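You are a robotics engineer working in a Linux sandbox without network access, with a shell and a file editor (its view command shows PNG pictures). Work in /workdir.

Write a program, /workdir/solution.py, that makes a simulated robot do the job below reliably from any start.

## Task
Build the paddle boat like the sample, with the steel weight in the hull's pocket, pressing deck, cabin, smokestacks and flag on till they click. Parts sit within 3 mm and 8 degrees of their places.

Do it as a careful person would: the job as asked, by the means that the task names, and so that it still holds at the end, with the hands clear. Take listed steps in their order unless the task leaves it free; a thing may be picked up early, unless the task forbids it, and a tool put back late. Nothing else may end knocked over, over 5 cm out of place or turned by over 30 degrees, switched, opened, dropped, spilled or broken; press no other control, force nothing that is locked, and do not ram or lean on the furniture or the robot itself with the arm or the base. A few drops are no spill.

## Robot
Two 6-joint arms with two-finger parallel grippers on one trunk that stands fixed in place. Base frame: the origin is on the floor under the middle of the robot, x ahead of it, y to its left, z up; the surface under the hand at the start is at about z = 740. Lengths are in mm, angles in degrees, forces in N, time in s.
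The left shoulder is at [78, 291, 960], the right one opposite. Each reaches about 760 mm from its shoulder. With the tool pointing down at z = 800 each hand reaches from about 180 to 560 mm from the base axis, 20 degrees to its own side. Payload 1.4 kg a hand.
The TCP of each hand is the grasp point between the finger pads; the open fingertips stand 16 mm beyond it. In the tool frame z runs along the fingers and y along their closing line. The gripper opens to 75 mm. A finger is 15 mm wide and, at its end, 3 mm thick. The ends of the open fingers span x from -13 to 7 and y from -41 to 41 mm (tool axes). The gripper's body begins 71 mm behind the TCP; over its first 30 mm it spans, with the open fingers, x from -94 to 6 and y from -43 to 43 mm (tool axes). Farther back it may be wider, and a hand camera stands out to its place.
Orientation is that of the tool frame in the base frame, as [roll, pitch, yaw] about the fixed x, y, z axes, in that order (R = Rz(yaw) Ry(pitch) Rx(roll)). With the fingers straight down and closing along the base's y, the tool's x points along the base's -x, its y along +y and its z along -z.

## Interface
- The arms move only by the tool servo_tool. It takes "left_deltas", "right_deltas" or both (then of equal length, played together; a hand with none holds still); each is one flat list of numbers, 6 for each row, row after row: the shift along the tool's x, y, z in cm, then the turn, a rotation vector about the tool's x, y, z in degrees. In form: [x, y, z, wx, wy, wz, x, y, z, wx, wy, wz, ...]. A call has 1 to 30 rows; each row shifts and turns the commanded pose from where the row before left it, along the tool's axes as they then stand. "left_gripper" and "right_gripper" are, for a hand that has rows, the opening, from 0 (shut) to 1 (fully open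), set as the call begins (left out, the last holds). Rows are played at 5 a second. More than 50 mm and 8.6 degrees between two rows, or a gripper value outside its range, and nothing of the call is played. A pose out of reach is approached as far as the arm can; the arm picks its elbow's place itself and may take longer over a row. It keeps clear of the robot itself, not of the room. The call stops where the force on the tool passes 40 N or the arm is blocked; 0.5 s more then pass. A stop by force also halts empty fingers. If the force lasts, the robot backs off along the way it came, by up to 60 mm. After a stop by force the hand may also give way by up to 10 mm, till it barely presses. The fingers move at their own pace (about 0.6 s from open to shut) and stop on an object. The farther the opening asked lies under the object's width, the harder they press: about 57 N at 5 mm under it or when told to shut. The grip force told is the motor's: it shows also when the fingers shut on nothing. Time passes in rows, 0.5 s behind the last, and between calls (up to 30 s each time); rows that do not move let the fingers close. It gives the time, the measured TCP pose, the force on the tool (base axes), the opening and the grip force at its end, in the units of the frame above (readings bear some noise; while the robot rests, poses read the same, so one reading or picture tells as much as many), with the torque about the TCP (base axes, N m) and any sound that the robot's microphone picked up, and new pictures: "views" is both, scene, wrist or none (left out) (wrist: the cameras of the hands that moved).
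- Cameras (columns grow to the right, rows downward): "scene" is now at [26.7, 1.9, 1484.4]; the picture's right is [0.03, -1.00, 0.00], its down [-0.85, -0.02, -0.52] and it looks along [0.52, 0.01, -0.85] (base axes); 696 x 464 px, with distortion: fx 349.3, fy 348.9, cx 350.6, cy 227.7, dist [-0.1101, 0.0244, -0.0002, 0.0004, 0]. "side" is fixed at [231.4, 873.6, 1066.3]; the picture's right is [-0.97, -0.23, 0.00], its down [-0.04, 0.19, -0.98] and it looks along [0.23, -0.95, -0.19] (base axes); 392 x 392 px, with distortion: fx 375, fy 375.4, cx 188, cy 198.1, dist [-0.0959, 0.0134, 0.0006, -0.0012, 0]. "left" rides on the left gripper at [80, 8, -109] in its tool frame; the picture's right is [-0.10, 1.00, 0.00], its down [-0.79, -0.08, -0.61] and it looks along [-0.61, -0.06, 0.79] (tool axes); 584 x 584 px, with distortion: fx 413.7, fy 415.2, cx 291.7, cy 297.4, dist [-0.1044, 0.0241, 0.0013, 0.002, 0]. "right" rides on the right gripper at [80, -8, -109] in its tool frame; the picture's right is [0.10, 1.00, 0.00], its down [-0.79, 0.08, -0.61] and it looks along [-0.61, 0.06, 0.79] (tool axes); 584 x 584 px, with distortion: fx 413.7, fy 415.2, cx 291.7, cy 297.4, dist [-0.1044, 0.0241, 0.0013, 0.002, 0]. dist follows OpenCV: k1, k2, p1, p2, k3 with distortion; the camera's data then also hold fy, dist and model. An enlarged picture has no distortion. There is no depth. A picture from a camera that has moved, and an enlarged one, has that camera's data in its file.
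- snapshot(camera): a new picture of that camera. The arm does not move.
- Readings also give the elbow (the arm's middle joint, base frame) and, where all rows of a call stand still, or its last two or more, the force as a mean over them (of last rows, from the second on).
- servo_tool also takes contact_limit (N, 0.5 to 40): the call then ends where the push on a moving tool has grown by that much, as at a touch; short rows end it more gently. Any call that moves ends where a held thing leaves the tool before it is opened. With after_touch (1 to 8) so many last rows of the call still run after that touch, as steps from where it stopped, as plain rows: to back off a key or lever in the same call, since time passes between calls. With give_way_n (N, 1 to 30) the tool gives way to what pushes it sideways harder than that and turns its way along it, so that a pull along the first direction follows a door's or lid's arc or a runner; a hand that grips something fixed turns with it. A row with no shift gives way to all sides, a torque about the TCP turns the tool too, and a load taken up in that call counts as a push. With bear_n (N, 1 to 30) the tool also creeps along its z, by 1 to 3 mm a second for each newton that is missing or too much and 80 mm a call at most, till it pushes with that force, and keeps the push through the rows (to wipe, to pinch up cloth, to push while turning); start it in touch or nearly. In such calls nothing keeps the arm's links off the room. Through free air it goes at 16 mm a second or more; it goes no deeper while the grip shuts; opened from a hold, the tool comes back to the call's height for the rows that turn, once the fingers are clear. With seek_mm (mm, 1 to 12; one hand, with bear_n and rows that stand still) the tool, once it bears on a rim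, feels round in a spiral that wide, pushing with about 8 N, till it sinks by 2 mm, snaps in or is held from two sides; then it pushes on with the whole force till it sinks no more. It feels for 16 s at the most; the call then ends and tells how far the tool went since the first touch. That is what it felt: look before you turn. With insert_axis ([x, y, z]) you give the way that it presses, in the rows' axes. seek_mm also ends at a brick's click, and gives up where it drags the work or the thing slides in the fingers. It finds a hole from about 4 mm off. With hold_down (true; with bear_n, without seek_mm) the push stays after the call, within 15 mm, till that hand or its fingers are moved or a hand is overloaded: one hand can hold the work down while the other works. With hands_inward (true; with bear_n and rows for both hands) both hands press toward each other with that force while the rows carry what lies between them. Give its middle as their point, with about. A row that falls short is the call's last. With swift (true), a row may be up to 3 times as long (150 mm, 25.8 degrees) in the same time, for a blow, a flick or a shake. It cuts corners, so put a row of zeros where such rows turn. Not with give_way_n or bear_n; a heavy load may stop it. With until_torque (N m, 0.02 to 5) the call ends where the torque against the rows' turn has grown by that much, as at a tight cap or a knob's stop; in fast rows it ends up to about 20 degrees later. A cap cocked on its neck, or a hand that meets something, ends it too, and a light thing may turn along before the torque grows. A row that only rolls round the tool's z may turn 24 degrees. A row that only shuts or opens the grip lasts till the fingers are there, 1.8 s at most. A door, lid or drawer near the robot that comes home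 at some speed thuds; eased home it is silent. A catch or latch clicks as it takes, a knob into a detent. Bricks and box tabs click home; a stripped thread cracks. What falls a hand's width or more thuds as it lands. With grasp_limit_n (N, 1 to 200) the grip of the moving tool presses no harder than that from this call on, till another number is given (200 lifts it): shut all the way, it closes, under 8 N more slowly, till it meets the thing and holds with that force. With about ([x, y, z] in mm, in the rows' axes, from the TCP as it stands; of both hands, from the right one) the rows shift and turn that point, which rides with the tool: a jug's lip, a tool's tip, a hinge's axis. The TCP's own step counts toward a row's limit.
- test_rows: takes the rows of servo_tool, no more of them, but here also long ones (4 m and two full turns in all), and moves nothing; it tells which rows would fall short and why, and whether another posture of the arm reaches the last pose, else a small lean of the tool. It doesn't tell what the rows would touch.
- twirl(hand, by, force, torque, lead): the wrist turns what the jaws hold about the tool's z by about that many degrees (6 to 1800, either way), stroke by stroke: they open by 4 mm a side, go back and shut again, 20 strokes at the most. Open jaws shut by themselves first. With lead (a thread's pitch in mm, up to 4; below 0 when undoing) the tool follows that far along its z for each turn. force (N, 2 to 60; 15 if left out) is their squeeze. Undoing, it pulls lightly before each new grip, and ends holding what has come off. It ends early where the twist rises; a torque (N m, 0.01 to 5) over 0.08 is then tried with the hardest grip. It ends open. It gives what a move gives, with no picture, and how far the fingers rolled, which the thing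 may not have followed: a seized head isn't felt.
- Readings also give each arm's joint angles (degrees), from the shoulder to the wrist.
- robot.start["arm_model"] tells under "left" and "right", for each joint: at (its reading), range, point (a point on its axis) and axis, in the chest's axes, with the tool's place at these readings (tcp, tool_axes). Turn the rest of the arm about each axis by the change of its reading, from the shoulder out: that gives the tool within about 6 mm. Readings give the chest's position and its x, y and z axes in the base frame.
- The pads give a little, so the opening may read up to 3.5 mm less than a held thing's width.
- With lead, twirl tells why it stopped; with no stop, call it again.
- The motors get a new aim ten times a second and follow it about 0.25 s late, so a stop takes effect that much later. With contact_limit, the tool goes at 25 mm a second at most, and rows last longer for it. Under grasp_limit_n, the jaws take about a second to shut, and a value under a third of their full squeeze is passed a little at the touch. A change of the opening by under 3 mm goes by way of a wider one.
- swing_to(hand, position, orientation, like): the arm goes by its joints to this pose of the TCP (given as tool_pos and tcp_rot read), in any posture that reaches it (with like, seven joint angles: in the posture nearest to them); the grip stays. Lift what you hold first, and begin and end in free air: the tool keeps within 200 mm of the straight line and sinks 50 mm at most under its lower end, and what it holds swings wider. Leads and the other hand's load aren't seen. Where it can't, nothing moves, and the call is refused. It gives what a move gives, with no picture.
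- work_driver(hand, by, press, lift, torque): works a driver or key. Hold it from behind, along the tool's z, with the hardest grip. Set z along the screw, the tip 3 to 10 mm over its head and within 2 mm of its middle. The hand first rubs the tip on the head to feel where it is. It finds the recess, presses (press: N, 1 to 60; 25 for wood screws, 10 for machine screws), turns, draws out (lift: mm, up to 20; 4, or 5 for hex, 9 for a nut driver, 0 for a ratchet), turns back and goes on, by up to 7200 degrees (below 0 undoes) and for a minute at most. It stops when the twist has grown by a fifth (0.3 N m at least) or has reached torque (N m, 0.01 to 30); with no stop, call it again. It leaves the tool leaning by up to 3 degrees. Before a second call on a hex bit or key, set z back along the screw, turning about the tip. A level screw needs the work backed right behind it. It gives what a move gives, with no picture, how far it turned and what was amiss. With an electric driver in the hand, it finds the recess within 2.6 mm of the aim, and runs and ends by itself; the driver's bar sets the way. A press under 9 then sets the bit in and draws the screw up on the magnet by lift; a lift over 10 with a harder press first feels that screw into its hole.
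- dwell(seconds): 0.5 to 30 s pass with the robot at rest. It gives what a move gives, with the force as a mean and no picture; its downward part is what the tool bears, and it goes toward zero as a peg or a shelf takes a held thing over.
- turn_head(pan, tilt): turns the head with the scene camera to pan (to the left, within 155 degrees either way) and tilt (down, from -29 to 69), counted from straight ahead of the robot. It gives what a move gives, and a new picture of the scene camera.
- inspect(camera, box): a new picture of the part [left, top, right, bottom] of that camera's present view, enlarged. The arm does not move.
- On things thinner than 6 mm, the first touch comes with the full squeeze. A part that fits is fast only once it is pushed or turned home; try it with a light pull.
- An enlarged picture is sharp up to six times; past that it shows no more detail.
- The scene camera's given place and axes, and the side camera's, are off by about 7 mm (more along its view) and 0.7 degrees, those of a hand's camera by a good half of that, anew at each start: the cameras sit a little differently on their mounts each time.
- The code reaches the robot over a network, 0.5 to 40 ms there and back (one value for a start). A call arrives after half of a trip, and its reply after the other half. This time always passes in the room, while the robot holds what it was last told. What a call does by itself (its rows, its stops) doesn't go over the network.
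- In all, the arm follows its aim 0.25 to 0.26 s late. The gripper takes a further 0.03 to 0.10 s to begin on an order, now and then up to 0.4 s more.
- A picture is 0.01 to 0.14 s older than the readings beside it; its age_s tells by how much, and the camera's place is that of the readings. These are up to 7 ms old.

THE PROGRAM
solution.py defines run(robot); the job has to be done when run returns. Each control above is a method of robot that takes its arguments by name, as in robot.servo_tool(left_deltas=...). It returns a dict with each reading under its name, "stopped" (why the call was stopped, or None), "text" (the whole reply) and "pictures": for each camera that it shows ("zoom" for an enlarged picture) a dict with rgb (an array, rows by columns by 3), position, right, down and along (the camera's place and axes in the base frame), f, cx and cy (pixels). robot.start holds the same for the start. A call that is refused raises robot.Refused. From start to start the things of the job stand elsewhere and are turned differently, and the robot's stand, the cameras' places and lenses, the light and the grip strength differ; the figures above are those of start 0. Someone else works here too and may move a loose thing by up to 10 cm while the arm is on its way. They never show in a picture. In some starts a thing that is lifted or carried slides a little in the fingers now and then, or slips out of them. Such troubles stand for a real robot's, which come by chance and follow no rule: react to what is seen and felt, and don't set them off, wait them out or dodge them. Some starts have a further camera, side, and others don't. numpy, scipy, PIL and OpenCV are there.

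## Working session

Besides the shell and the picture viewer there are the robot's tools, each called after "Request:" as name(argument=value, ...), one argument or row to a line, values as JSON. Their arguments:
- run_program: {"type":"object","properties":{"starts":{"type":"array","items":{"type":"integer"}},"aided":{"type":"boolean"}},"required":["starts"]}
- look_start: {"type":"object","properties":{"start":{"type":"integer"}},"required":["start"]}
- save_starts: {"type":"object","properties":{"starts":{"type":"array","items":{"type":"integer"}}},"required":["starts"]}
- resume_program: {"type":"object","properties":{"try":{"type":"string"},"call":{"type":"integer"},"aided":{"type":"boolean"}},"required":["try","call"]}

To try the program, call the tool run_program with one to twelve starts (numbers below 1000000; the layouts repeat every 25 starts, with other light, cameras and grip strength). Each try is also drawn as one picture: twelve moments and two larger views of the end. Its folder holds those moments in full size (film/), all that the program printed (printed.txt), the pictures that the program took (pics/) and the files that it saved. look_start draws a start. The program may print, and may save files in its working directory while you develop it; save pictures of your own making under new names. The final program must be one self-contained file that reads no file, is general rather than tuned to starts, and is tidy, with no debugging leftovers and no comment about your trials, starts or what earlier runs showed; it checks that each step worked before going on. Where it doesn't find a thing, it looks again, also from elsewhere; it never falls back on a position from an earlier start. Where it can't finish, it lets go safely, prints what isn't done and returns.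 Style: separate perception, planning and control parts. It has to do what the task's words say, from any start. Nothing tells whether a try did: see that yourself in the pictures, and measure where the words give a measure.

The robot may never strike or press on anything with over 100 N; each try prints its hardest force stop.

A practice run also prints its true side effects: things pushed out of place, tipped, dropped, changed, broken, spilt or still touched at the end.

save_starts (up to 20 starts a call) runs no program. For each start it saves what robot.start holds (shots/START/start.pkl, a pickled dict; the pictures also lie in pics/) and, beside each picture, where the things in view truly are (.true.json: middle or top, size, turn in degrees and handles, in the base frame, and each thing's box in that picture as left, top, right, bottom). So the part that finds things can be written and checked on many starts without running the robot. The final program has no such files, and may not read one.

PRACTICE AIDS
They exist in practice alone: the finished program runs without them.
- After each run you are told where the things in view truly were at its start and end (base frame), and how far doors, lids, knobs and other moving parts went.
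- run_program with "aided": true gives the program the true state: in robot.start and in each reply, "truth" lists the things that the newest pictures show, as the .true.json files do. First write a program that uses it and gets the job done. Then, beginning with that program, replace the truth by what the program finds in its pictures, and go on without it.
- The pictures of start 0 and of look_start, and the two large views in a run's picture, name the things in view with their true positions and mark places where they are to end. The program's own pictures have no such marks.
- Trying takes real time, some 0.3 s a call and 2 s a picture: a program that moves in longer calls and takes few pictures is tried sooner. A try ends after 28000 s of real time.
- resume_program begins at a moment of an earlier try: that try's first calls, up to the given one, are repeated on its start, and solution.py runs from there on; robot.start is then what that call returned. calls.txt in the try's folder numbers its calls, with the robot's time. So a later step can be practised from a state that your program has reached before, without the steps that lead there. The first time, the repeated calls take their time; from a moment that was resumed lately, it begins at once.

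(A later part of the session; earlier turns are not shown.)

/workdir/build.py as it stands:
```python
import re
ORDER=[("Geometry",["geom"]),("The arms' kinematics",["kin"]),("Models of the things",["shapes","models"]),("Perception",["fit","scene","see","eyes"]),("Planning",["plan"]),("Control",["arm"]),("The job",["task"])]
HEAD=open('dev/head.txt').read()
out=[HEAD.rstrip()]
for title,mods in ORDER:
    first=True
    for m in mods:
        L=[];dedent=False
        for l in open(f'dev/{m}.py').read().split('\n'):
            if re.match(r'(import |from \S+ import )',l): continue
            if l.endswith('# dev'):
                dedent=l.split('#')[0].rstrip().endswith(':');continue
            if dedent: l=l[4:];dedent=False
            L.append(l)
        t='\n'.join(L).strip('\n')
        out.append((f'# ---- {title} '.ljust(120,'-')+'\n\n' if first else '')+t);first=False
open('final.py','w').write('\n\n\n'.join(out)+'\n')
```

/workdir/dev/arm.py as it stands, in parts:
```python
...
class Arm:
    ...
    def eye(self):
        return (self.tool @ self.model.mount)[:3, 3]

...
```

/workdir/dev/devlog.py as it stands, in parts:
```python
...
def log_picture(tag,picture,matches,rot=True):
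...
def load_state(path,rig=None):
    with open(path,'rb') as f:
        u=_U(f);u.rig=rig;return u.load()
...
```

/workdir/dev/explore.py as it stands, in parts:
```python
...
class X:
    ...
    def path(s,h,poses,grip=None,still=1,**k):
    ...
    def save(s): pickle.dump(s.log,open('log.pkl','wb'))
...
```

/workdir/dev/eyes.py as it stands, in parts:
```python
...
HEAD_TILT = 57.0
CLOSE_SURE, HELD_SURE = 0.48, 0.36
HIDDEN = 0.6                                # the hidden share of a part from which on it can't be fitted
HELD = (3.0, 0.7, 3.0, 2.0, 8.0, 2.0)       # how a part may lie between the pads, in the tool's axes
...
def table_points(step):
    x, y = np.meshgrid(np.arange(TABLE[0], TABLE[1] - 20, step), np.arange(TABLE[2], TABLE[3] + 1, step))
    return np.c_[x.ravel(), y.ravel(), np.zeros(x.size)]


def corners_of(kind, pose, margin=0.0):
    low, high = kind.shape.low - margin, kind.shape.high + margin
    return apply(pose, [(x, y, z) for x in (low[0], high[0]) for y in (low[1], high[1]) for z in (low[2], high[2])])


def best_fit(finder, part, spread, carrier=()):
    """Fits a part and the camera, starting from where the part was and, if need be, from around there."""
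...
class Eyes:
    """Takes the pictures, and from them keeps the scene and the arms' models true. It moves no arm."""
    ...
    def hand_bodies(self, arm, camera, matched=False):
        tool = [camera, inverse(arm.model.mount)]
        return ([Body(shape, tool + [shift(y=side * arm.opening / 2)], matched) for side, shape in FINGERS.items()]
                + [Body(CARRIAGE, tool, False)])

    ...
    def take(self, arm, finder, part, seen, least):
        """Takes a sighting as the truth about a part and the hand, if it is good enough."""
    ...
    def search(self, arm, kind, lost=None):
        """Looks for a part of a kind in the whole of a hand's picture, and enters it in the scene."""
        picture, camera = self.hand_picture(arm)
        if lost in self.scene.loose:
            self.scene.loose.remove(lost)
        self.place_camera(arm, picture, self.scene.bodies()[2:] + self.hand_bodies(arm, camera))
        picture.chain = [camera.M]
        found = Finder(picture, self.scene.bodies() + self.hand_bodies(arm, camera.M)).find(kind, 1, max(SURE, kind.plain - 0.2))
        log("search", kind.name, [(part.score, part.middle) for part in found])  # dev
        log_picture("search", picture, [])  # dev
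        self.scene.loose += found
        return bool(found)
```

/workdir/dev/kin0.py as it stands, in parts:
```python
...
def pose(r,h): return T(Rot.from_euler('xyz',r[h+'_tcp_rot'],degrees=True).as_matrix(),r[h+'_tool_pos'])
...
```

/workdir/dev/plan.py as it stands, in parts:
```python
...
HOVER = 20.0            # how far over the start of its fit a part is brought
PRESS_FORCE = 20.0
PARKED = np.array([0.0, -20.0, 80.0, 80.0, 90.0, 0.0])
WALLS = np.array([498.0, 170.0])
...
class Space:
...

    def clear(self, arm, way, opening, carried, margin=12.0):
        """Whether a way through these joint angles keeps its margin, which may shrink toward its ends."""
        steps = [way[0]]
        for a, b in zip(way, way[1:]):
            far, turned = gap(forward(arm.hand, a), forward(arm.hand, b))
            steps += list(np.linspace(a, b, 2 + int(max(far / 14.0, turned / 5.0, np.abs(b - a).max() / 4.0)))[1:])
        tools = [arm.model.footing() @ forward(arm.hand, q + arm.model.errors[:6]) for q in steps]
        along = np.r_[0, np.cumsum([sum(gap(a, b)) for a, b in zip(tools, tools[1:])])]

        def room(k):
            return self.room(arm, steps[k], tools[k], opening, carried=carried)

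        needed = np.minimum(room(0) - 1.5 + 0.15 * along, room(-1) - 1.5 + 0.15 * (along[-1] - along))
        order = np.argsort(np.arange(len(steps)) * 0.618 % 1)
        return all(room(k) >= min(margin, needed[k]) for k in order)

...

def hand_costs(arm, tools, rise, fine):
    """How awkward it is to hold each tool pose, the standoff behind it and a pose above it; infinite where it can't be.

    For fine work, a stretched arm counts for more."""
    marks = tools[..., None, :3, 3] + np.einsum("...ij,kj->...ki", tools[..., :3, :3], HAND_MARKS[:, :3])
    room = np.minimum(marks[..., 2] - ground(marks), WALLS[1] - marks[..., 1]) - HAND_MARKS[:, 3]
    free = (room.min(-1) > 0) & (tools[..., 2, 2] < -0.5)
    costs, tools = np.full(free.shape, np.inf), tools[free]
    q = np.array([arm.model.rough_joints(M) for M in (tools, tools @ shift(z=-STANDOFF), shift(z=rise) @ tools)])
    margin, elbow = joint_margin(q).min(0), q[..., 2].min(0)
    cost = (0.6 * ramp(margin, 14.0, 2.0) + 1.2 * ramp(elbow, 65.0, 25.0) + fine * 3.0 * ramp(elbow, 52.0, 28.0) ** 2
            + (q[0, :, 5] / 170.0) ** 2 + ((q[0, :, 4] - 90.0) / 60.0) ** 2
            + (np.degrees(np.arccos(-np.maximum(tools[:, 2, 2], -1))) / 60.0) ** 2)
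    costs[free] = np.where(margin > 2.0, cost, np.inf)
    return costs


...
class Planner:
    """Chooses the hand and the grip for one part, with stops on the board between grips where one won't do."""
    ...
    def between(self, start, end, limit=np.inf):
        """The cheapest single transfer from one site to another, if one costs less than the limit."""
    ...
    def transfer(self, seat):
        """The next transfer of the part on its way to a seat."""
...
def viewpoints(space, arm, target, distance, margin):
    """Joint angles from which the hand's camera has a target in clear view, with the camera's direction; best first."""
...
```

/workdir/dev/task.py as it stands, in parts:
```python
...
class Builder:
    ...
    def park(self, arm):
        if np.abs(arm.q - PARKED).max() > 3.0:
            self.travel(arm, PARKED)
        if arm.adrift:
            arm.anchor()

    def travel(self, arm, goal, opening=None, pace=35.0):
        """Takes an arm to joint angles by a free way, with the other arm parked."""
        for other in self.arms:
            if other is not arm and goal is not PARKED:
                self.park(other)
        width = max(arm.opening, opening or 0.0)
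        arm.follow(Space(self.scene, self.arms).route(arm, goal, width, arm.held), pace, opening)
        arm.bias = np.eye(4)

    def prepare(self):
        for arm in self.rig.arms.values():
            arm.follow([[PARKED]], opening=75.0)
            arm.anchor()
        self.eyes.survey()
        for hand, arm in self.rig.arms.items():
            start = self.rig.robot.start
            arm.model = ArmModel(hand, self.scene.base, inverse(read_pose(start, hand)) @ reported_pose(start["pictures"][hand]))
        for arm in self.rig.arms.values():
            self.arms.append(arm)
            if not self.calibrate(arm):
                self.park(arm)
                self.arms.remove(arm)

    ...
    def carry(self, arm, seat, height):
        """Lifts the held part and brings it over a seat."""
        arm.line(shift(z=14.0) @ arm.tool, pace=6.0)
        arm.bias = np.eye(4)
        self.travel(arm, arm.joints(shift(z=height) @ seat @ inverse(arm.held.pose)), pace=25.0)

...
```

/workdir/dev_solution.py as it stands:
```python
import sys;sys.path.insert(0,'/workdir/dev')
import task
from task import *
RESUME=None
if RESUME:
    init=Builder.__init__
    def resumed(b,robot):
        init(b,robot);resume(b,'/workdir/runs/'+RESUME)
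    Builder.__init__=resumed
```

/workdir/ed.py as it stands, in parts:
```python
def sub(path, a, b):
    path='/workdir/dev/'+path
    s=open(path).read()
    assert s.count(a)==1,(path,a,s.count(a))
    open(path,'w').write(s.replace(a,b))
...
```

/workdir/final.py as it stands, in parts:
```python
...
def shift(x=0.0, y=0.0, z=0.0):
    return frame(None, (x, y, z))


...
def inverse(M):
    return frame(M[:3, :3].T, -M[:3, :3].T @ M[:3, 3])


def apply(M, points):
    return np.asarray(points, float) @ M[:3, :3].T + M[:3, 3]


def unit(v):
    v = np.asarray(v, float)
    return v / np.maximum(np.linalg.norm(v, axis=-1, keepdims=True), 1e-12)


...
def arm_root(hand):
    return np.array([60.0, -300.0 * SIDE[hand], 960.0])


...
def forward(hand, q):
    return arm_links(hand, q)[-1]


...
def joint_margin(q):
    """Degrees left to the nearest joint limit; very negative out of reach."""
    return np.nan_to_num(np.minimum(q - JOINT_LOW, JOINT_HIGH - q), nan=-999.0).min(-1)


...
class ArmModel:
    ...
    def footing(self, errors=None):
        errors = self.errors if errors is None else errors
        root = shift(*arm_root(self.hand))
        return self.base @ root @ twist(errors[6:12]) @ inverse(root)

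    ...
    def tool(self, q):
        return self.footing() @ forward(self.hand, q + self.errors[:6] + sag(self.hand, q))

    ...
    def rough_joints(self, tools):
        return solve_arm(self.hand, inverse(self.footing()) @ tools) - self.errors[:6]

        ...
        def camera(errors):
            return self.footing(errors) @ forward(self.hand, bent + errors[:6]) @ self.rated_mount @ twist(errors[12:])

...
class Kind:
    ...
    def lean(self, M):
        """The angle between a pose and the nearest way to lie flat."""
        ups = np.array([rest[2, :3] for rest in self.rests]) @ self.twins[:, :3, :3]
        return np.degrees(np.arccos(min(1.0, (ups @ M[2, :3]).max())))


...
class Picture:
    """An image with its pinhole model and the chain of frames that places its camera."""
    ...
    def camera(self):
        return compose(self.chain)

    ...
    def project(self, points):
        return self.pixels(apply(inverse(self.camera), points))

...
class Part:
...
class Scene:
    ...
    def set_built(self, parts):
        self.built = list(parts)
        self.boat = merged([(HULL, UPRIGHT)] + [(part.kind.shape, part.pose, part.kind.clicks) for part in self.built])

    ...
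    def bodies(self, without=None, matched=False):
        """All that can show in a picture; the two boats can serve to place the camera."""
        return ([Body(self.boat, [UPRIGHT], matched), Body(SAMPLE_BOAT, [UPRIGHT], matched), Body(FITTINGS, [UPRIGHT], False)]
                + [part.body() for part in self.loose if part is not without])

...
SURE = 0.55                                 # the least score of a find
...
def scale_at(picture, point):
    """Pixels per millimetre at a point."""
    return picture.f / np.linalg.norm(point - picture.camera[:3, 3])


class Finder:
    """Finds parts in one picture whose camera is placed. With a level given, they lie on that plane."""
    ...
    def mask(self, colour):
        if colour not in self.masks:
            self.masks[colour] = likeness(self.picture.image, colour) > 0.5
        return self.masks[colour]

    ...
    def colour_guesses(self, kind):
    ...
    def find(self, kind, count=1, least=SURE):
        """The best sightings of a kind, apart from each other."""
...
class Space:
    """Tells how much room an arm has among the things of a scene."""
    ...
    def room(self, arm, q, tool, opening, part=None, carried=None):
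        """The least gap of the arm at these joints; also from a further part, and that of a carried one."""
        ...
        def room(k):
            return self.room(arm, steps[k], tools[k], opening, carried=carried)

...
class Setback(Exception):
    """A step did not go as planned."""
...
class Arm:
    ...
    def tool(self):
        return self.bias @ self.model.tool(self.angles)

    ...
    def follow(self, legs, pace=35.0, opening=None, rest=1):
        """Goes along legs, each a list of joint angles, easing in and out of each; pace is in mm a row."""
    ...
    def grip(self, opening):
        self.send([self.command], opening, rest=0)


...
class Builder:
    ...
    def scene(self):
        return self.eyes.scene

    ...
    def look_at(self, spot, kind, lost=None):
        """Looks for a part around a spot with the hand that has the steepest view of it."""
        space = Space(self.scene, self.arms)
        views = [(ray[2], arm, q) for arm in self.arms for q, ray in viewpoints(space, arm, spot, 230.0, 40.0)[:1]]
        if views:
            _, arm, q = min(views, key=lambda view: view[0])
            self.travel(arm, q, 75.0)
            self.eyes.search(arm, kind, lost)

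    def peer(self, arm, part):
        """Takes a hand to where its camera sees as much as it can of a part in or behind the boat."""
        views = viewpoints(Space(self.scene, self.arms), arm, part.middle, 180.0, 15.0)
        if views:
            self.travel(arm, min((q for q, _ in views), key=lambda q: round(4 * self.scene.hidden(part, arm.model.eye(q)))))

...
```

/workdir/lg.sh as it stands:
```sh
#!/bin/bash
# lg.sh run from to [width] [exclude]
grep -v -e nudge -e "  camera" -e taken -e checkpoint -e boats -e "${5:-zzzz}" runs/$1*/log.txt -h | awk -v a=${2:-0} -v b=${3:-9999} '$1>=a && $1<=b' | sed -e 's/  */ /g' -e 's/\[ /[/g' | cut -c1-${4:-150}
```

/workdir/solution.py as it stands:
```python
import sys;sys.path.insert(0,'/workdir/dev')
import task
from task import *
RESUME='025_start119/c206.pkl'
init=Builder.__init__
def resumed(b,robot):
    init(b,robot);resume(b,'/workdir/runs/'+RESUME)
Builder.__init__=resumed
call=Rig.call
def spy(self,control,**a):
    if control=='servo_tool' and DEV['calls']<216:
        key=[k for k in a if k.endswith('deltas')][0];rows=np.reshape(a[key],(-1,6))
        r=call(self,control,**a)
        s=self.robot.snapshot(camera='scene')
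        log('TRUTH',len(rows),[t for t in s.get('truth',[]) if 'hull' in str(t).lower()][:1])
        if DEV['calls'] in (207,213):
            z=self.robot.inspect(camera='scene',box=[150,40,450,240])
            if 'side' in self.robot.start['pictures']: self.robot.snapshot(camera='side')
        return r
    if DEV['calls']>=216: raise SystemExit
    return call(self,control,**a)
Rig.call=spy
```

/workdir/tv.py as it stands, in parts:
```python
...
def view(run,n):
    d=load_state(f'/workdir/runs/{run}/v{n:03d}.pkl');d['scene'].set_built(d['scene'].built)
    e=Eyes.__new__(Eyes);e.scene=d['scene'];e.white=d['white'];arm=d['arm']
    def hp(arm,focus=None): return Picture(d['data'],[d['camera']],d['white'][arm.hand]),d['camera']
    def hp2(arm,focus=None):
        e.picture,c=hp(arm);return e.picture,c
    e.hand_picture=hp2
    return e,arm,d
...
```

```bash
cd /workdir; cut -c1-330 runs/026_start119/log.txt | grep -v nudge; ls runs/026_start119/pics
```

```text
206     0 checkpoint cpu 1
206     0 PLAN smokestack left 4.09 final True w 19 43.00 43.00 [-89.3 114.4  13.4] tilt [45. 45.]
207   310 TRUTH 7 [{'name': 'blue hull', 'centre': [575.0, 57.0, 766.0], 'size': [154.0, 58.0, 28.0], 'yaw': -90.0, 'tilt': 0, 'foot_top_z': [752.0, 780.0]}]
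208   310   placed 0.00 False [0. 0. 0. 0. 0. 0.]
208   310 sight smokestack 0.99 [ 0.9  2.2 -0.7  1.3 -0.4 -0.6] [97.]
208   310   camera [ 0.1  0.8 -0.1 -0.1  0.   0. ]
209   312 TRUTH 4 [{'name': 'blue hull', 'centre': [575.0, 57.0, 766.0], 'size': [154.0, 58.0, 28.0], 'yaw': -90.0, 'tilt': 0, 'foot_top_z': [752.0, 780.0]}]
210   312   placed 0.00 False [-0.  -0.4  0.1  0.  -0.  -0. ]
210   312 sight smokestack 0.97 [ 0.2  0.4 -0.1  0.6 -0.2  0.2] [92.7]
210   312   camera [ 0.   0.1 -0.  -0.   0.   0. ]
211   314 TRUTH 6 [{'name': 'blue hull', 'centre': [575.0, 57.0, 766.0], 'size': [154.0, 58.0, 28.0], 'yaw': -90.0, 'tilt': 0, 'foot_top_z': [752.0, 780.0]}]
212   315 TRUTH 2 [{'name': 'blue hull', 'centre': [575.0, 57.0, 766.0], 'size': [154.0, 58.0, 28.0], 'yaw': -90.0, 'tilt': 0, 'foot_top_z': [752.0, 780.0]}]
213   316 TRUTH 2 [{'name': 'blue hull', 'centre': [575.0, 57.0, 766.0], 'size': [154.0, 58.0, 28.0], 'yaw': -90.0, 'tilt': 0, 'foot_top_z': [752.0, 780.0]}]
214   317 TRUTH 2 [{'name': 'blue hull', 'centre': [575.0, 57.0, 766.0], 'size': [154.0, 58.0, 28.0], 'yaw': -90.0, 'tilt': 0, 'foot_top_z': [752.0, 780.0]}]
215   318 TRUTH 2 [{'name': 'blue hull', 'centre': [575.0, 57.0, 766.0], 'size': [154.0, 58.0, 28.0], 'yaw': -90.0, 'tilt': 0, 'foot_top_z': [752.0, 780.0]}]
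215   318   settle 4 [-0.  -0.2  1.5  0.1 -0.3  0.1]
216   319 TRUTH 1 [{'name': 'blue hull', 'centre': [575.0, 57.0, 766.0], 'size': [154.0, 58.0, 28.0], 'yaw': -90.0, 'tilt': 0, 'foot_top_z': [752.0, 780.0]}]
216   319 gripped 17.60 19
238_zoom.json
238_zoom.png
240_scene.json
240_scene.png
241_zoom.json
241_zoom.png
242_zoom.json
242_zoom.png
244_scene.json
244_scene.png
245_zoom.json
245_zoom.png
247_scene.json
247_scene.png
249_scene.json
249_scene.png
251_scene.json
251_scene.png
252_zoom.json
252_zoom.png
254_scene.json
254_scene.png
256_scene.json
256_scene.png
258_scene.json
258_scene.png
```

```bash
cd /workdir; sed -i 's/<216/<219/; s/>=216/>=219/' solution.py; cat >> solution.py <<'EOF'
route=Space.route
def spy_route(self,arm,goal,opening,carried=None):
    legs=route(self,arm,goal,opening,carried)
    for leg in legs:
        for q in leg[1::2]:
            T=arm.model.tool(q);log('WAY',T[:3,3],apply(T,CAMERA_BALL[0]),self.room(arm,q,T,opening,carried=carried),self.room(arm,q,T,opening))
    return legs
Space.route=spy_route
EOF
python - <<'EOF'
from PIL import Image
a=Image.open('/workdir/runs/026_start119/pics/252_zoom.png');print(a.size)
a.save('/workdir/v/a.png')
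EOF
```

```text
(696, 460)
```

View /workdir/v/a.png

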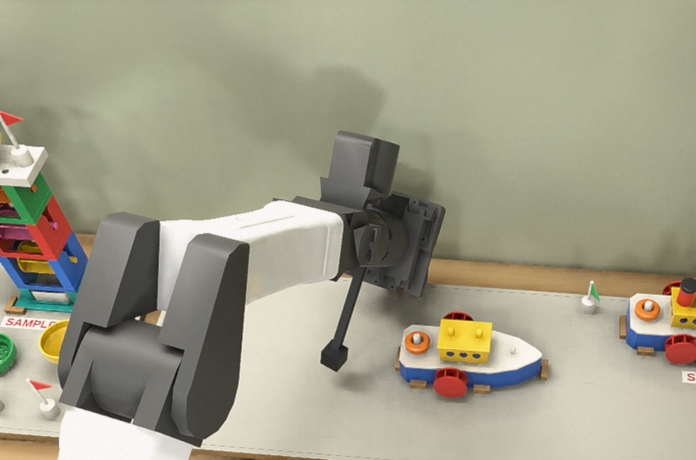

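Request:
resume_program(
  try="025_start119",
  call=206,
  aided=true,
)

```text
start 119: the program ran to its end; ended at 324 s after 25 calls; force stops 0; side effects: boat stack is still touched; picture: runs/027_start119/film.png
truly, at the start (base frame, mm): steel weight middle [448.0, -39.0, 757.0], turned -125.0 degrees; paddle wheel axle middle [473.0, 351.0, 770.0], turned -19.0 degrees; orange life ring middle [540.0, -305.0, 757.0], turned -99.0 degrees; white deck middle [617.0, 341.0, 764.0], turned 123.0 degrees; yellow cabin middle [469.0, 122.0, 768.0], turned 175.0 degrees; red smokestack middle [689.0, 146.0, 765.0], turned 142.0 degrees; red smokestack middle [426.0, -202.0, 749.0], turned -92.0 degrees; green flag middle [666.0, -74.0, 775.0], turned -153.0 degrees; red pennant middle [470.0, 495.0, 782.0], turned -90.0 degrees; red pennant middle [470.0, 558.0, 782.0], turned -90.0 degrees; yellow hopper middle [540.0, 498.0, 773.0], turned -90.0 degrees; purple pail middle [472.0, 632.0, 766.0], turned -90.0 degrees; green sieve middle [532.0, 593.0, 760.0], turned -90.0 degrees; sample boat middle [645.0, -193.0, 793.0], turned -90.0 degrees; white catch pan middle [480.0, 705.0, 760.0], turned -2.0 degrees; sample mill middle [643.0, 539.0, 878.0], turned -90.0 degrees
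truly, at the end (base frame, mm): paddle wheel axle middle [574.0, 76.0, 776.0], turned -85.0 degrees; orange life ring middle [571.0, 115.0, 792.0], turned -34.0 degrees; white deck middle [571.0, 57.0, 792.0], turned -89.0 degrees; yellow cabin middle [570.0, 64.0, 803.0], turned -90.0 degrees; red smokestack middle [575.0, 78.0, 833.0], turned 144.0 degrees; red smokestack middle [426.0, -202.0, 749.0], turned -92.0 degrees; green flag middle [666.0, -74.0, 775.0], turned -153.0 degrees; blue hull middle [574.0, 57.0, 770.0], turned -89.0 degrees; boat work board middle [567.0, 50.0, 750.0], turned -90.0 degrees; sample boat middle [645.0, -193.0, 793.0], turned -90.0 degrees; yellow hopper middle [540.0, 498.0, 773.0], turned -90.0 degrees; red pennant middle [470.0, 495.0, 782.0], turned -90.0 degrees
```

```bash
cd /workdir; cut -c1-230 runs/027_start119/log.txt | grep -v nudge | sed -n '12,70p' | sed -e "s/'name': 'blue hull', //" -e "s/'size.*'yaw/'yaw/"; cat dev/shapes.py | sed -n 1,175p
```

```text
210   312   placed 0.00 False [-0.  -0.4  0.1  0.  -0.  -0. ]
210   312 sight smokestack 0.97 [ 0.1  0.6 -0.1  0.5 -0.1  0.7] [93.6]
210   312   camera [ 0.   0.1 -0.  -0.  -0.   0. ]
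211   314 TRUTH 6 [{'centre': [575.0, 57.0, 766.0], 'yaw': -90.0, 'tilt': 0, 'foot_top_z': [752.0, 780.0]}]
212   315 TRUTH 2 [{'centre': [575.0, 57.0, 766.0], 'yaw': -90.0, 'tilt': 0, 'foot_top_z': [752.0, 780.0]}]
213   316 TRUTH 2 [{'centre': [575.0, 57.0, 766.0], 'yaw': -90.0, 'tilt': 0, 'foot_top_z': [752.0, 780.0]}]
213   316   settle 2 [-0.1 -0.1 -0.5  0.1 -0.2 -0.5]
214   317 TRUTH 1 [{'centre': [575.0, 57.0, 766.0], 'yaw': -90.0, 'tilt': 0, 'foot_top_z': [752.0, 780.0]}]
214   317 gripped 17.60 19
215   319 TRUTH 5 [{'centre': [575.0, 57.0, 766.0], 'yaw': -90.0, 'tilt': 0, 'foot_top_z': [752.0, 780.0]}]
215   319 WAY [-67.2  90.6  54. ] [-111.   -51.7   73.8] 29.54 32.95
215   319 WAY [-48.6  63.4  74. ] [-90.6 -79.3  95. ] 21.21 32.22
215   319 WAY [-33.7  31.6  91.8] [ -73.9 -111.4  113.8] 14.51 28.40
215   319 WAY [-23.1  -4.1 107. ] [ -61.5 -147.5  129.6] 20.39 30.44
216   321 TRUTH 9 [{'centre': [574.0, 57.0, 770.0], 'yaw': -89.0, 'tilt': 8, 'foot_top_z': [752.0, 788.0]}]
217   321   placed 0.17 False [ 1.  -0.5  0.9  0.   0.2 -0.1]
217   321 sight smokestack 0.96 [ 2.5 -0.3 -0.2 -0.2 -0.6  0.1] [94.5]
217   321   camera [ 0.  0.  0.  0.  0. -0.]
218   323 TRUTH 4 [{'centre': [574.0, 57.0, 770.0], 'yaw': -89.0, 'tilt': 8, 'foot_top_z': [752.0, 788.0]}]
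219   324 TRUTH 2 [{'centre': [574.0, 57.0, 770.0], 'yaw': -89.0, 'tilt': 8, 'foot_top_z': [752.0, 788.0]}]
from functools import cached_property, lru_cache
import numpy as np
from scipy.spatial import ConvexHull
from geom import *

COLOURS = ("blue", "yellow", "red", "orange", "green", "black", "navy", "white", "steel", "wood", "grey")
BLUE, YELLOW, RED, ORANGE, GREEN, BLACK, NAVY, WHITE, STEEL, WOOD, GREY = range(len(COLOURS))


class Shape:
    """A thing as convex solids, which hide what lies behind them, and as points on its edges."""

    def __init__(self, spacing=2.0):
        self.spacing = spacing
        self.solids, self._edges = [], []

    def solid(self, corners, colour):
        corners = np.asarray(corners, float)
        hull = ConvexHull(corners)
        planes = hull.equations[np.unique(hull.equations.round(4), axis=0, return_index=True)[1]]
        corners = corners[hull.vertices]
        centre = (corners.min(0) + corners.max(0)) / 2
        self.solids.append((planes, corners, colour, centre, np.linalg.norm(corners - centre, axis=1).max()))

    def edge(self, a, b, normal_a, normal_b, colour, mark=False, count=None):
        """An edge between two faces; a mark is one that shows even where they lie flush."""
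        a, b = np.asarray(a, float), np.asarray(b, float)
        length = np.linalg.norm(b - a)
        count = count or max(1, round(length / self.spacing))
        for t in (np.arange(count) + 0.5) / count:
            self._edges.append(np.r_[a + t * (b - a), (b - a) / length, unit(normal_a), unit(normal_b),
                                     colour, mark, length / count])

    def rim(self, outline, z, colour, up=1.0, outward=1.0):
        """The edges of a level, counter-clockwise outline between a level face and upright walls."""
        for a, b in zip(outline, np.roll(outline, -1, 0)):
            self.edge([*a, z], [*b, z], [0, 0, up], outward * np.array([b[1] - a[1], a[0] - b[0], 0]), colour)

    def corners(self, outline, low, high, colour):
        for a, b, c in zip(np.roll(outline, 1, 0), outline, np.roll(outline, -1, 0)):
            self.edge([*b, low], [*b, high], [b[1] - a[1], a[0] - b[0], 0], [c[1] - b[1], b[0] - c[0], 0], colour)

    def slab(self, outline, low, high, colour):
        self.solid([[*p, z] for p in outline for z in (low, high)], colour)

    def prism(self, outline, low, high, colour, rooted=False):
        """An upright convex prism; a rooted one grows out of a face below it."""
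        self.slab(outline, low, high, colour)
        self.rim(outline, high, colour)
        self.rim(outline, low, colour, up=1.0 if rooted else -1.0)
        self.corners(outline, low, high, colour)

    def lathe(self, profile, colour, place=np.eye(4), rooted=False, hollow=False, sides=24):
        """A round body from its convex (radius, height) profile, bottom to top, or round the section of a ring."""
        profile = np.asarray(profile, float)
        R = place[:3, :3]
        angles = np.arange(sides + 1) * 2 * np.pi / sides
        swell = 2 / (1 + np.cos(np.pi / sides))

        def at(p, a, k=1.0):
            return apply(place, [k * p[0] * np.cos(a), k * p[0] * np.sin(a), p[1]])

        def facing(n, a):
            return R @ [n[0] * np.cos(a), n[0] * np.sin(a), n[1]]

        steps = np.diff(np.vstack([profile, profile[:1]]) if hollow else profile, axis=0)
        normals = list(unit(np.c_[steps[:, 1], -steps[:, 0]]))
        around = normals[-1:] + normals if hollow else [(0, 1.0 if rooted else -1.0)] + normals + [(0, 1.0)]
        half = np.pi / sides
        for i, p in enumerate(profile):
            for a in angles[:-1]:
                k = 1 / np.cos(half)
                self.edge(at(p, a - half, k), at(p, a + half, k), facing(around[i], a), facing(around[i + 1], a), colour, count=1)
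                if i < len(steps) and abs(normals[i][0]) > 0.1:
                    self.edge(at(p, a, swell), at(p + steps[i], a, swell), facing(normals[i], a - half),
                              facing(normals[i], a + half), colour)
        if hollow:
            for i in range(0, sides, 2):
                self.solid([at(p, a) for p in profile for a in angles[i:i + 3]], colour)
        else:
            self.solid([at(p, a) for p in profile for a in angles[:-1]], colour)

    def polyhedron(self, corners, colour):
        """A convex body with all its sharp edges."""
        corners = np.asarray(corners, float)
        self.solid(corners, colour)
        hull = ConvexHull(corners)
        for i, others in enumerate(hull.neighbors):
            for j in others[others > i]:
                na, nb = hull.equations[i, :3], hull.equations[j, :3]
                if na @ nb < 0.9999:
                    a, b = corners[np.intersect1d(hull.simplices[i], hull.simplices[j])]
                    self.edge(a, b, na, nb, colour)

    def disc(self, place, radius, colour):
        """A round spot of colour on a face."""
        ring = [apply(place, [radius * np.cos(a), radius * np.sin(a), 0]) for a in np.arange(13) * np.pi / 6]
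        for a, b in zip(ring, ring[1:]):
            self.edge(a, b, place[:3, 2], place[:3, 2], colour, mark=True, count=1)
        self.solid([p + h * place[:3, 2] for p in ring[:-1] for h in (-0.2, 0.05)], colour)

    def add(self, other, place, edged=True):
        for _, corners, colour, _, _ in other.solids:
            self.solid(apply(place, corners), colour)
        edges = np.array(other._edges if edged else []).reshape(-1, 15)
        edges[:, :12] = (edges[:, :12].reshape(-1, 3) @ place[:3, :3].T).reshape(-1, 12)
        edges[:, :3] += place[:3, 3]
        self._edges += list(edges)

    def done(self):
        E = np.array(self._edges).reshape(-1, 15)
        self.points, self.tangents, self.normal_a, self.normal_b = E[:, :3], E[:, 3:6], E[:, 6:9], E[:, 9:12]
        self.colours, self.lengths = E[:, 12].astype(int), E[:, 14]
        self.sharp = (E[:, 13] > 0) | ((self.normal_a * self.normal_b).sum(1) < 0.8)
        self.vertices = np.vstack([s[1] for s in self.solids])
        self.low, self.high = self.vertices.min(0), self.vertices.max(0)
        self.centre = (self.low + self.high) / 2
        self.radius = np.linalg.norm(self.vertices - self.centre, axis=1).max()
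        self.centres, self.radii = np.array([s[3] for s in self.solids]), np.array([s[4] for s in self.solids])
        return self

    def cast(self, origin, rays):
        """How far each unit ray goes till it meets the shape, and the colour that it meets."""
        depth, colour = np.full(len(rays), np.inf), np.full(len(rays), -1)
        towards = self.centres - origin
        near = (towards ** 2).sum(1) - (rays @ towards.T) ** 2 < self.radii ** 2
        for k in np.flatnonzero(near.any(0)):
            planes, index = self.solids[k][0], np.flatnonzero(near[:, k])
            slope = rays[index] @ planes[:, :3].T
            t = -(planes[:, :3] @ origin + planes[:, 3]) / np.where(np.abs(slope) < 1e-9, 1e-9, slope)
            enter, leave = np.where(slope < 0, t, -np.inf).max(1), np.where(slope < 0, np.inf, t).min(1)
            hit = (enter < leave) & (enter > 0) & (enter < depth[index])
            depth[index[hit]], colour[index[hit]] = enter[hit], self.solids[k][2]
        return depth, colour

    @cached_property
    def skin(self):
        """Points all over the surface, about 2 mm apart."""
        points = []
        for solid in self.solids:
            for triangle in solid[1][ConvexHull(solid[1]).simplices]:
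                sides = np.linalg.norm(np.roll(triangle, 1, 0) - np.roll(triangle, 2, 0), axis=1)
                tip, a, b = np.roll(triangle, -sides.argmin(), 0)
                u, v = np.meshgrid(*[np.linspace(0, 1, int(n / 1.8) + 2) for n in (sides.max(), sides.min())])
                points.append((tip + u[..., None] * (a - tip + v[..., None] * (b - a))).reshape(-1, 3))
        return thinned(np.vstack([self.vertices] + points), 2.0)


def thinned(points, spacing):
    cells = np.floor(points / spacing).astype(np.int64) @ [1, 4096, 4096 ** 2]
    return points[np.unique(cells, return_index=True)[1]]


def merged(pieces):
    """One shape out of pieces: each a shape, its place and, if given, whether its edges are to be matched."""
    whole = Shape()
    for piece in pieces:
        whole.add(*piece)
    return whole.done()


def rectangle(x0, x1, y0, y1):
    return np.array([[x0, y0], [x1, y0], [x1, y1], [x0, y1]], float)


def inset(outline, by):
    """A counter-clockwise outline moved inward."""
    steps = np.roll(outline, -1, 0) - outline
    after = unit(np.c_[-steps[:, 1], steps[:, 0]])
    before = np.roll(after, 1, 0)
    return outline + by * (before + after) / (1 + (before * after).sum(1))[:, None]


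def peg(radius, low, high, bevel):
    return [(radius, low), (radius, high - bevel[1]), (radius - bevel[0], high)]
```

```bash
cd /workdir; cp dev_solution.py solution.py; cp -r dev /tmp/dev_bak4; cat ed.py; ./lg.sh 025_start113 0 30 170 | head -20; ./lg.sh 025_start113 230 400 150 | grep -v placed | tail -32 | head -24; cat t18.py
```

```text
def sub(path, a, b):
    path='/workdir/dev/'+path
    s=open(path).read()
    assert s.count(a)==1,(path,a,s.count(a))
    open(path,'w').write(s.replace(a,b))
def between(path, a, b, new):
    """replace from the start of a up to the start of b"""
    path='/workdir/dev/'+path
    s=open(path).read()
    assert s.count(a)==1,(path,a,s.count(a))
    i=s.index(a); j=s.index(b,i+1) if b else len(s)
    open(path,'w').write(s[:i]+new+s[j:])
 12 10 head 0.92
 12 10 found cabin 0.84 [-70.3 -121. 15.8] lean 0 up 1.0
 12 10 found paddle wheel axle 0.91 [-330.4 -22.8 17.9] lean 0 up 1.0
 12 10 found smokestack 0.85 [65.4 -105.2 13.5] lean 0 up 1.0
 12 10 found life ring 0.85 [357. -55.6 5. ] lean 0 up 1.0
 12 10 found flag 0.81 [209.9 -131.1 23.4] lean 0 up 1.0
 12 10 found deck 0.93 [-152.3 112.4 11.8] lean 0 up 1.0
 12 10 found steel weight 0.98 [-207.1 -161.1 -6.5] lean 0 up 1.0
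 14 20 mount [4.5 1.8 3.4 -0.1 0.2 0. ] [99.6 94. ]
 19 32 calibrated left 3 [0.2 -0. 0. -0.9 2. -3.6 -7. -5. -0.4 0.1 -1.1 -0.8 -0. -0.1 -0.1 0. -0. -0. ]
 22 40 mount [-6.7 1.3 -1. -0.1 -0.2 0.2] [98.7 100. ]
 26 51 calibrated right 3 [-0.1 0. 0.1 0.8 -0.8 1.5 -2. -2.6 -2.8 -0.1 -1. -0.4 -0.1 -0.1 -0.1 0.1 0.1 0.1]
 26 51 PLAN steel weight right 1.53 final True w 18 34.00 34.00 [-207.1 -161.1 -6.5] tilt [14.9 15. ]
 28 57 placed 0.00 False [0. 0. 0. 0. 0. 0.]
 28 57 sight steel weight 0.98 [-2.1 0.1 0.4 0.4 1.1 0.1] [87.5]
 30 58 placed 0.00 False [0. 0.1 -0.2 0. 0. 0. ]
 30 58 sight steel weight 0.99 [0.6 0.3 0.1 0.4 1.4 0.2] [86.7]
247 342 head 0.88
247 342 found flag 0.84 [210.7 -130.9 23.4] lean 0 up 1.0
249 349 search smokestack []
249 349 SETBACK there is no free way
257 356 head 0.88
257 356 found flag 0.83 [210.7 -130.8 23.4] lean 0 up 1.0
259 363 search smokestack []
259 363 SETBACK there is no free way
267 370 head 0.87
267 370 found flag 0.83 [210.6 -130.8 23.4] lean 0 up 1.0
269 377 search smokestack []
269 377 SETBACK there is no free way
277 384 head 0.88
277 384 found flag 0.83 [210.7 -130.8 23.4] lean 0 up 1.0
279 391 search smokestack []
279 391 SETBACK there is no free way
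287 398 head 0.88
287 398 found flag 0.83 [210.7 -130.8 23.4] lean 0 up 1.0
289 405 search smokestack []
289 405 SETBACK there is no free way
297 413 head 0.88
297 413 found flag 0.84 [210.7 -130.8 23.4] lean 0 up 1.0
299 419 search smokestack []
299 419 SETBACK there is no free way
import sys,glob;sys.path.insert(0,'/workdir/dev')
from task import *
def state(path):
    d=load_state('/workdir/runs/'+path);sc=d['eyes']['scene'];sc.set_built(sc.built);return sc,d['b']['arms']
if __name__=='__main__':
  for a in sys.argv[1:]:
    path,name=a.split(':');sc,arms=state(path)
    kind,seat=[s for s in sc.open_steps() if s[0].name.endswith(name)][0]
    part=[p for p in sc.loose if p.kind is kind][0];P=Planner(sc,arms,part)
    print(a,part.middle,'heading %.0f'%heading(part.pose),'lean %.0f'%kind.lean(part.pose),[apply(sc.base,arm_root(h))[:2] for h in HANDS])
    for nm,site in (('pick',P.lying(part.pose)),('seat',P.seat(seat))):
        r=P.rough_costs(site).min(2);t=P.true_costs(site)
        for h,arm in enumerate(arms):
            print('  ',nm,arm.hand,'reach',[(round(tilt_of(g.pose)),g.width) for g,c in zip(P.grips,r[h]) if c<np.inf][:30] if kind is not AXLE else np.isfinite(r[h]).sum(),'free',np.isfinite(t[h]).sum(),'best %.1f'%t[h].min())
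```

```bash
cd /workdir; python - <<'EOF'
from ed import *
between('plan.py','    def clear(self, arm, way','def hand_costs','''    def clear(self, arm, way, opening, carried, margin):
        """Whether a way through these joint angles keeps a margin, which may shrink toward its ends."""
        steps = [way[0]]
        for a, b in zip(way, way[1:]):
            far, turned = gap(forward(arm.hand, a), forward(arm.hand, b))
            steps += list(np.linspace(a, b, 2 + int(max(far / 14.0, turned / 5.0, np.abs(b - a).max() / 4.0)))[1:])
        tools = [arm.model.footing() @ forward(arm.hand, q + arm.model.errors[:6]) for q in steps]
        along = np.r_[0, np.cumsum([sum(gap(a, b)) for a, b in zip(tools, tools[1:])])]

        def room(k):
            return self.room(arm, steps[k], tools[k], opening, carried=carried)

        needed = np.minimum(room(0) + margin / 80.0 * along, room(-1) + margin / 80.0 * (along[-1] - along)) - 2.0
        order = np.argsort(np.arange(len(steps)) * 0.618 % 1)
        return all(room(k) >= min(margin, needed[k]) for k in order)

    def route(self, arm, goal, opening, carried=None):
        """Legs of joint angles from where the arm is to a goal, as low as a wide margin allows, and that margin."""
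        start = arm.angles

        def raised(q, up, back):
            tool = arm.model.tool(q)
            inward = unit((apply(self.base, arm_root(arm.hand)) - tool[:3, 3]) * [1, 1, 0])
            return arm.model.rough_joints(shift(*(back * inward + [0, 0, up])) @ tool)

        heights = [arm.model.tool(q)[2, 3] for q in (start, goal)]
        detours = [[]]
        for back in (0, 40, 110):
            for level in min(heights) + np.array([0, 20, 40, 65, 95, 130, 180]):
                detours.append([raised(q, max(0, level - z), back) for q, z in zip((start, goal), heights)])
        for up, back in ((60, 0), (100, 60), (0, 0), (40, -60)):
            folded = [np.r_[q[0], PARKED[1:]] for q in (start, goal)]
            detours += [[raised(start, up, back), *turning, raised(goal, up, back)] for turning in (folded[:1], folded[1:], folded)]
        ways = [[start, *detour, goal] for detour in detours if joint_margin(np.array(detour or [PARKED])).min() > 1.0]
        for margin in MARGINS:
            for way in ways:
                way = [start] + [b for a, b in zip(way, way[1:]) if np.abs(b - a).max() > 0.7]
                if self.clear(arm, way, opening, carried, margin):
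                    return [list(np.linspace(a, b, 9)[1:]) for a, b in zip(way, way[1:])] or [[goal]], margin
        raise Setback("there is no free way")


''')
sub('plan.py','PRESS_FORCE = 20.0\n','MARGINS = (32.0, 22.0, 12.0)    # the room to keep on a way, in the order of choice\nPRESS_FORCE = 20.0\n')
between('task.py','    def travel(self','    def prepare','''    def travel(self, arm, goal, opening=None):
        """Takes an arm to joint angles by a free way, with the other arm parked; the narrower the way, the slower."""
        for other in self.arms:
            if other is not arm and goal is not PARKED:
                self.park(other)
        legs, margin = Space(self.scene, self.arms).route(arm, goal, max(arm.opening, opening or 0.0), arm.held)
        log("route", len(legs), margin)  # dev
        arm.follow(legs, margin if arm.held is None else 0.8 * margin, opening)
        arm.bias = np.eye(4)

''')
sub('task.py','inverse(arm.held.pose)), pace=25.0)','inverse(arm.held.pose)))')
EOF
ls runs/025_start113/c*; cat > /tmp/a.py <<'EOF'
import sys;sys.path.insert(0,'/workdir')
from t18 import *
import time
d=load_state(glob.glob('/workdir/runs/025_start113/c249.pkl')[0]);sc=d['eyes']['scene'];sc.set_built(sc.built);arms=d['b']['arms']
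unseen=d['eyes']['unseen'];spots=list(table_points(115.0));sp=Space(sc,arms)
print([apply(sc.base,arm_root(h))[:2] for h in HANDS],[a.q for a in arms],len(unseen))
for k in range(7):
    spot = spots.pop(int(np.argmax([(np.linalg.norm(unseen - spot, axis=1) < 90).sum() for spot in spots])))
    n=(np.linalg.norm(unseen - spot, axis=1) < 90).sum()
    unseen = unseen[np.linalg.norm(unseen - spot, axis=1) > 90]
    for arm in arms:
        for q,ray in viewpoints(sp,arm,spot,230.,40.)[:2]:
            t=time.time()
            try: r=sp.route(arm,q,75.);r=(len(r[0]),r[1])
            except Setback: r='none'
            print(spot,n,arm.hand,q,ray,r,'%.1f'%(time.time()-t))
part=Part(STACK,shift(307,-125,0));sc.loose.append(part)
T=Planner(sc,arms,part).transfer(BUILD_ORDER[6][1]);print(T.cost,T.final,T.arm.hand,T.arm.model.rough_joints(T.pick.pose@T.grip.pose))
EOF
python /tmp/a.py
```

```text
runs/025_start113/c026.pkl
runs/025_start113/c078.pkl
runs/025_start113/c098.pkl
runs/025_start113/c113.pkl
runs/025_start113/c157.pkl
runs/025_start113/c179.pkl
runs/025_start113/c207.pkl
runs/025_start113/c229.pkl
runs/025_start113/c239.pkl
runs/025_start113/c249.pkl
runs/025_start113/c259.pkl
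runs/025_start113/c269.pkl
runs/025_start113/c279.pkl
runs/025_start113/c289.pkl
runs/025_start113/c299.pkl
runs/025_start113/c309.pkl
runs/025_start113/calls.txt
[array([-148.8, -743.7]), array([ 272.9, -316.8])] [array([ -0.4, -20.3,  80. ,  80.6,  90.2,  -0.3]), array([-77.8, -29.7, 121.7,  81.9,  92.6,  71. ])] 165
[ 412. -178.    0.] 34 right [-78.3 -28.5 121.4  81.9  92.3  70.2] [ 0.4 -0.  -0.9] (1, 32.0) 0.0
[ 412. -178.    0.] 34 right [-78.  -25.4 119.6  80.7  92.3 100.5] [ 0.4 -0.2 -0.9] (1, 32.0) 0.1
[-48.  52.   0.] 25 left [ 51.3  60.5  62.1   9.   87.2 -85.9] [ 0.5  0.6 -0.6] (1, 32.0) 0.1
[-48.  52.   0.] 25 left [ 51.3  60.8  60.9   9.8  87.2 -55.9] [ 0.4  0.8 -0.5] (1, 32.0) 0.1
[-48.  52.   0.] 25 right [ -2.4  45.9  56.1  73.5  90.5 -59.9] [-0.4 -0.1 -0.9] (2, 32.0) 0.2
[-48.  52.   0.] 25 right [ -2.4  22.4  98.   40.1  90.8 -30. ] [-0.6  0.3 -0.8] (1, 32.0) 0.1
[297.  52.   0.] 25 right [-38.   -0.6 155.4  -9.   96.8 -82.9] [-0.4  0.5 -0.8] (2, 32.0) 0.2
[297.  52.   0.] 25 right [-39.1  -0.1 151.2  -5.5  96.2 -53.8] [-0.3  0.7 -0.7] (2, 32.0) 0.2
[412.  52.   0.] 19 right [-60.6  15.6 119.8  24.7  92.8 -27. ] [ 0.   0.7 -0.8] (2, 32.0) 0.2
[412.  52.   0.] 19 right [-56.8   4.5 146.2  -5.3  95.9 -54.6] [-0.1  0.7 -0.7] (2, 32.0) 0.1
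[412. -63.   0.] 13 right [-63.1  -8.4 146.9  21.9  94.7 -51.7] [-0.1  0.6 -0.8] (2, 32.0) 0.1
[412. -63.   0.] 13 right [-69.4 -23.9 142.6  41.3  92.6 -27.7] [ 0.1  0.6 -0.8] (1, 32.0) 0.1
[182.  52.   0.] 13 left [ 62.9  55.5  58.2  17.7  84.2 -88.2] [ 0.6  0.5 -0.6] (1, 32.0) 0.1
[182.  52.   0.] 13 right [-35.3  13.  124.1  23.4  89.4  54.5] [ 0.2  0.6 -0.8] (1, 32.0) 0.1
[182.  52.   0.] 13 right [-38.7   1.9 150.4  -6.8  86.4  82.1] [ 0.2  0.6 -0.7] (1, 32.0) 0.1
0.11682613609837891 True right [-47.4  12.6 144.1  23.5  91.  -33.8]
```

```bash
cd /workdir; python - <<'EOF'
import cv2,numpy as np
a=cv2.imread('runs/025_start113/o247_survey.jpg');b=cv2.imread('runs/025_start113/o249_search.jpg');print(a.shape,b.shape)
a=cv2.resize(a,None,fx=900/a.shape[1],fy=900/a.shape[1],interpolation=cv2.INTER_AREA);b=cv2.resize(b,(a.shape[0],a.shape[0]))
cv2.imwrite('v/a.png',np.hstack([a,b]))
EOF
```

```text
(652, 1459, 3) (584, 584, 3)
```

View /workdir/v/a.png

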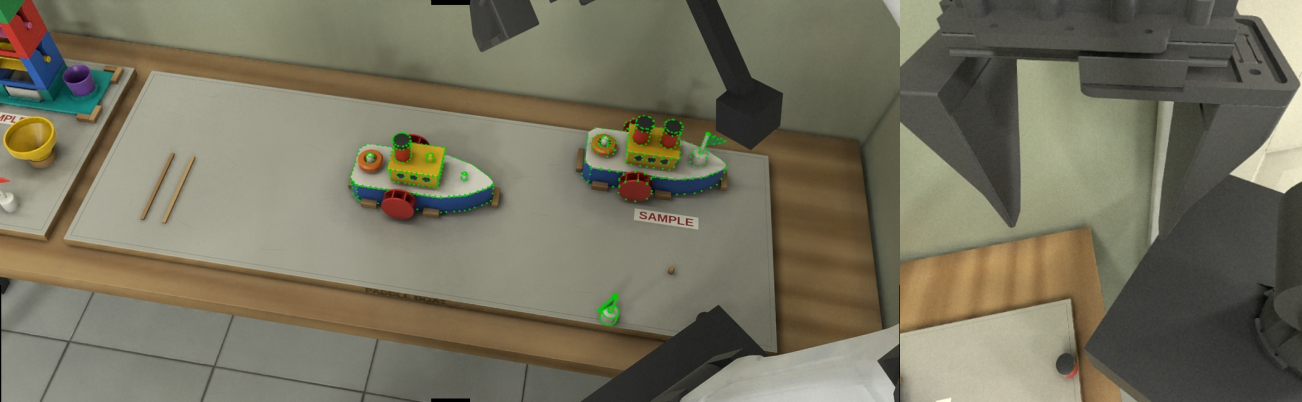

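```bash
cd /workdir; cat > /tmp/a.py <<'EOF'
import sys;sys.path.insert(0,'/workdir')
from t18 import *
d=load_state('/workdir/runs/025_start113/v249.pkl');sc=d['scene'];sc.set_built(sc.built);arm=d['arm']
pic=Picture(d['data'],[d['camera'].M],d['white'][arm.hand])
F=Finder(pic,sc.bodies()+Eyes.hand_bodies(None,arm,d['camera'].M))
print(pic.project(np.array([307,-125,20.])),pic.camera[:3,3])
_,_,st,c=cv2.connectedComponentsWithStats(F.mask(RED).astype(np.uint8));print(st[1:],c[1:],scale_at(pic,np.array([307,-125,20.])))
g=F.colour_guesses(STACK);print(len(g))
for M in g+[shift(307,-125,0)]:
    p=F.fit(STACK,M);print(M[:3,3],p.score,p.middle,STACK.lean(p.pose))
EOF
python /tmp/a.py
```

```text
[340.9  45.7] [ 238.6 -177.5  350.4]
[[327  36  12  15  68]] [[331.1  42. ]] 1.2116027206431654
1
[ 311.6 -125.9   -0.1] 0.5283840307115241 [ 311.9 -124.7   13.5] 0.04262622860833298
[ 307. -125.    0.] 0.5347485443855136 [ 311.8 -124.7   13.6] 0.02179517318734022
```

```bash
cd /workdir; python - <<'EOF'
from ed import *
between('eyes.py','        found = Finder(picture, self.scene.bodies() + self.hand_bodies(arm, camera.M)).find',None,'''        found = Finder(picture, self.scene.bodies() + self.hand_bodies(arm, camera.M)).find(kind, 2, FAINT)
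        log("search", kind.name, [(part.score, part.middle) for part in found])  # dev
        log_picture("search", picture, [])  # dev
        for part in found:
            finder = self.finder(arm, corners_of(kind, part.pose, 14.0), part)
            if self.take(arm, finder, part, best_fit(finder, part, None), max(SURE, kind.plain - 0.2)):
                return self.scene.loose.append(part)
''')
sub('eyes.py','CLOSE_SURE, HELD_SURE = 0.48, 0.36\n','FAINT, CLOSE_SURE, HELD_SURE = 0.4, 0.48, 0.36     # scores of a fit: worth a closer look, and good enough\n')
sub('eyes.py','in the whole of a hand\'s picture, and enters it in the scene."""','in the whole of a hand\'s picture; enters it in the scene if a closer look agrees."""')
between('task.py','        views = [(ray[2], arm, q) for arm in self.arms','    def peer','''        views = [(ray[2], arm, q) for arm in self.arms for q, ray in viewpoints(space, arm, spot, 230.0, 40.0)[:2]]
        for _, arm, q in sorted(views, key=lambda view: view[0]):
            with suppress(Setback):
                self.travel(arm, q, 75.0)
                return self.eyes.search(arm, kind, lost)

''')
EOF
grep -n "search(" dev/*.py; python build.py; cp final.py solution.py; wc final.py; python -c "import final"
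```

```text
dev/eyes.py:249:    def search(self, arm, kind, lost=None):
dev/fit.py:158:    def search(self, reach):
dev/fit.py:233:            match.search(reach)
dev/task.py:91:                return self.eyes.search(arm, kind, lost)
dev/task.py:102:            self.eyes.search(arm, part.kind, lost=part)
dev/task.py:129:            self.eyes.search(arm, part.kind, lost=part)
dev/truth.py:18:    return int(re.search(r'start(\d+)',os.getcwd()).group(1))
  2606  15905 130305 final.py
```

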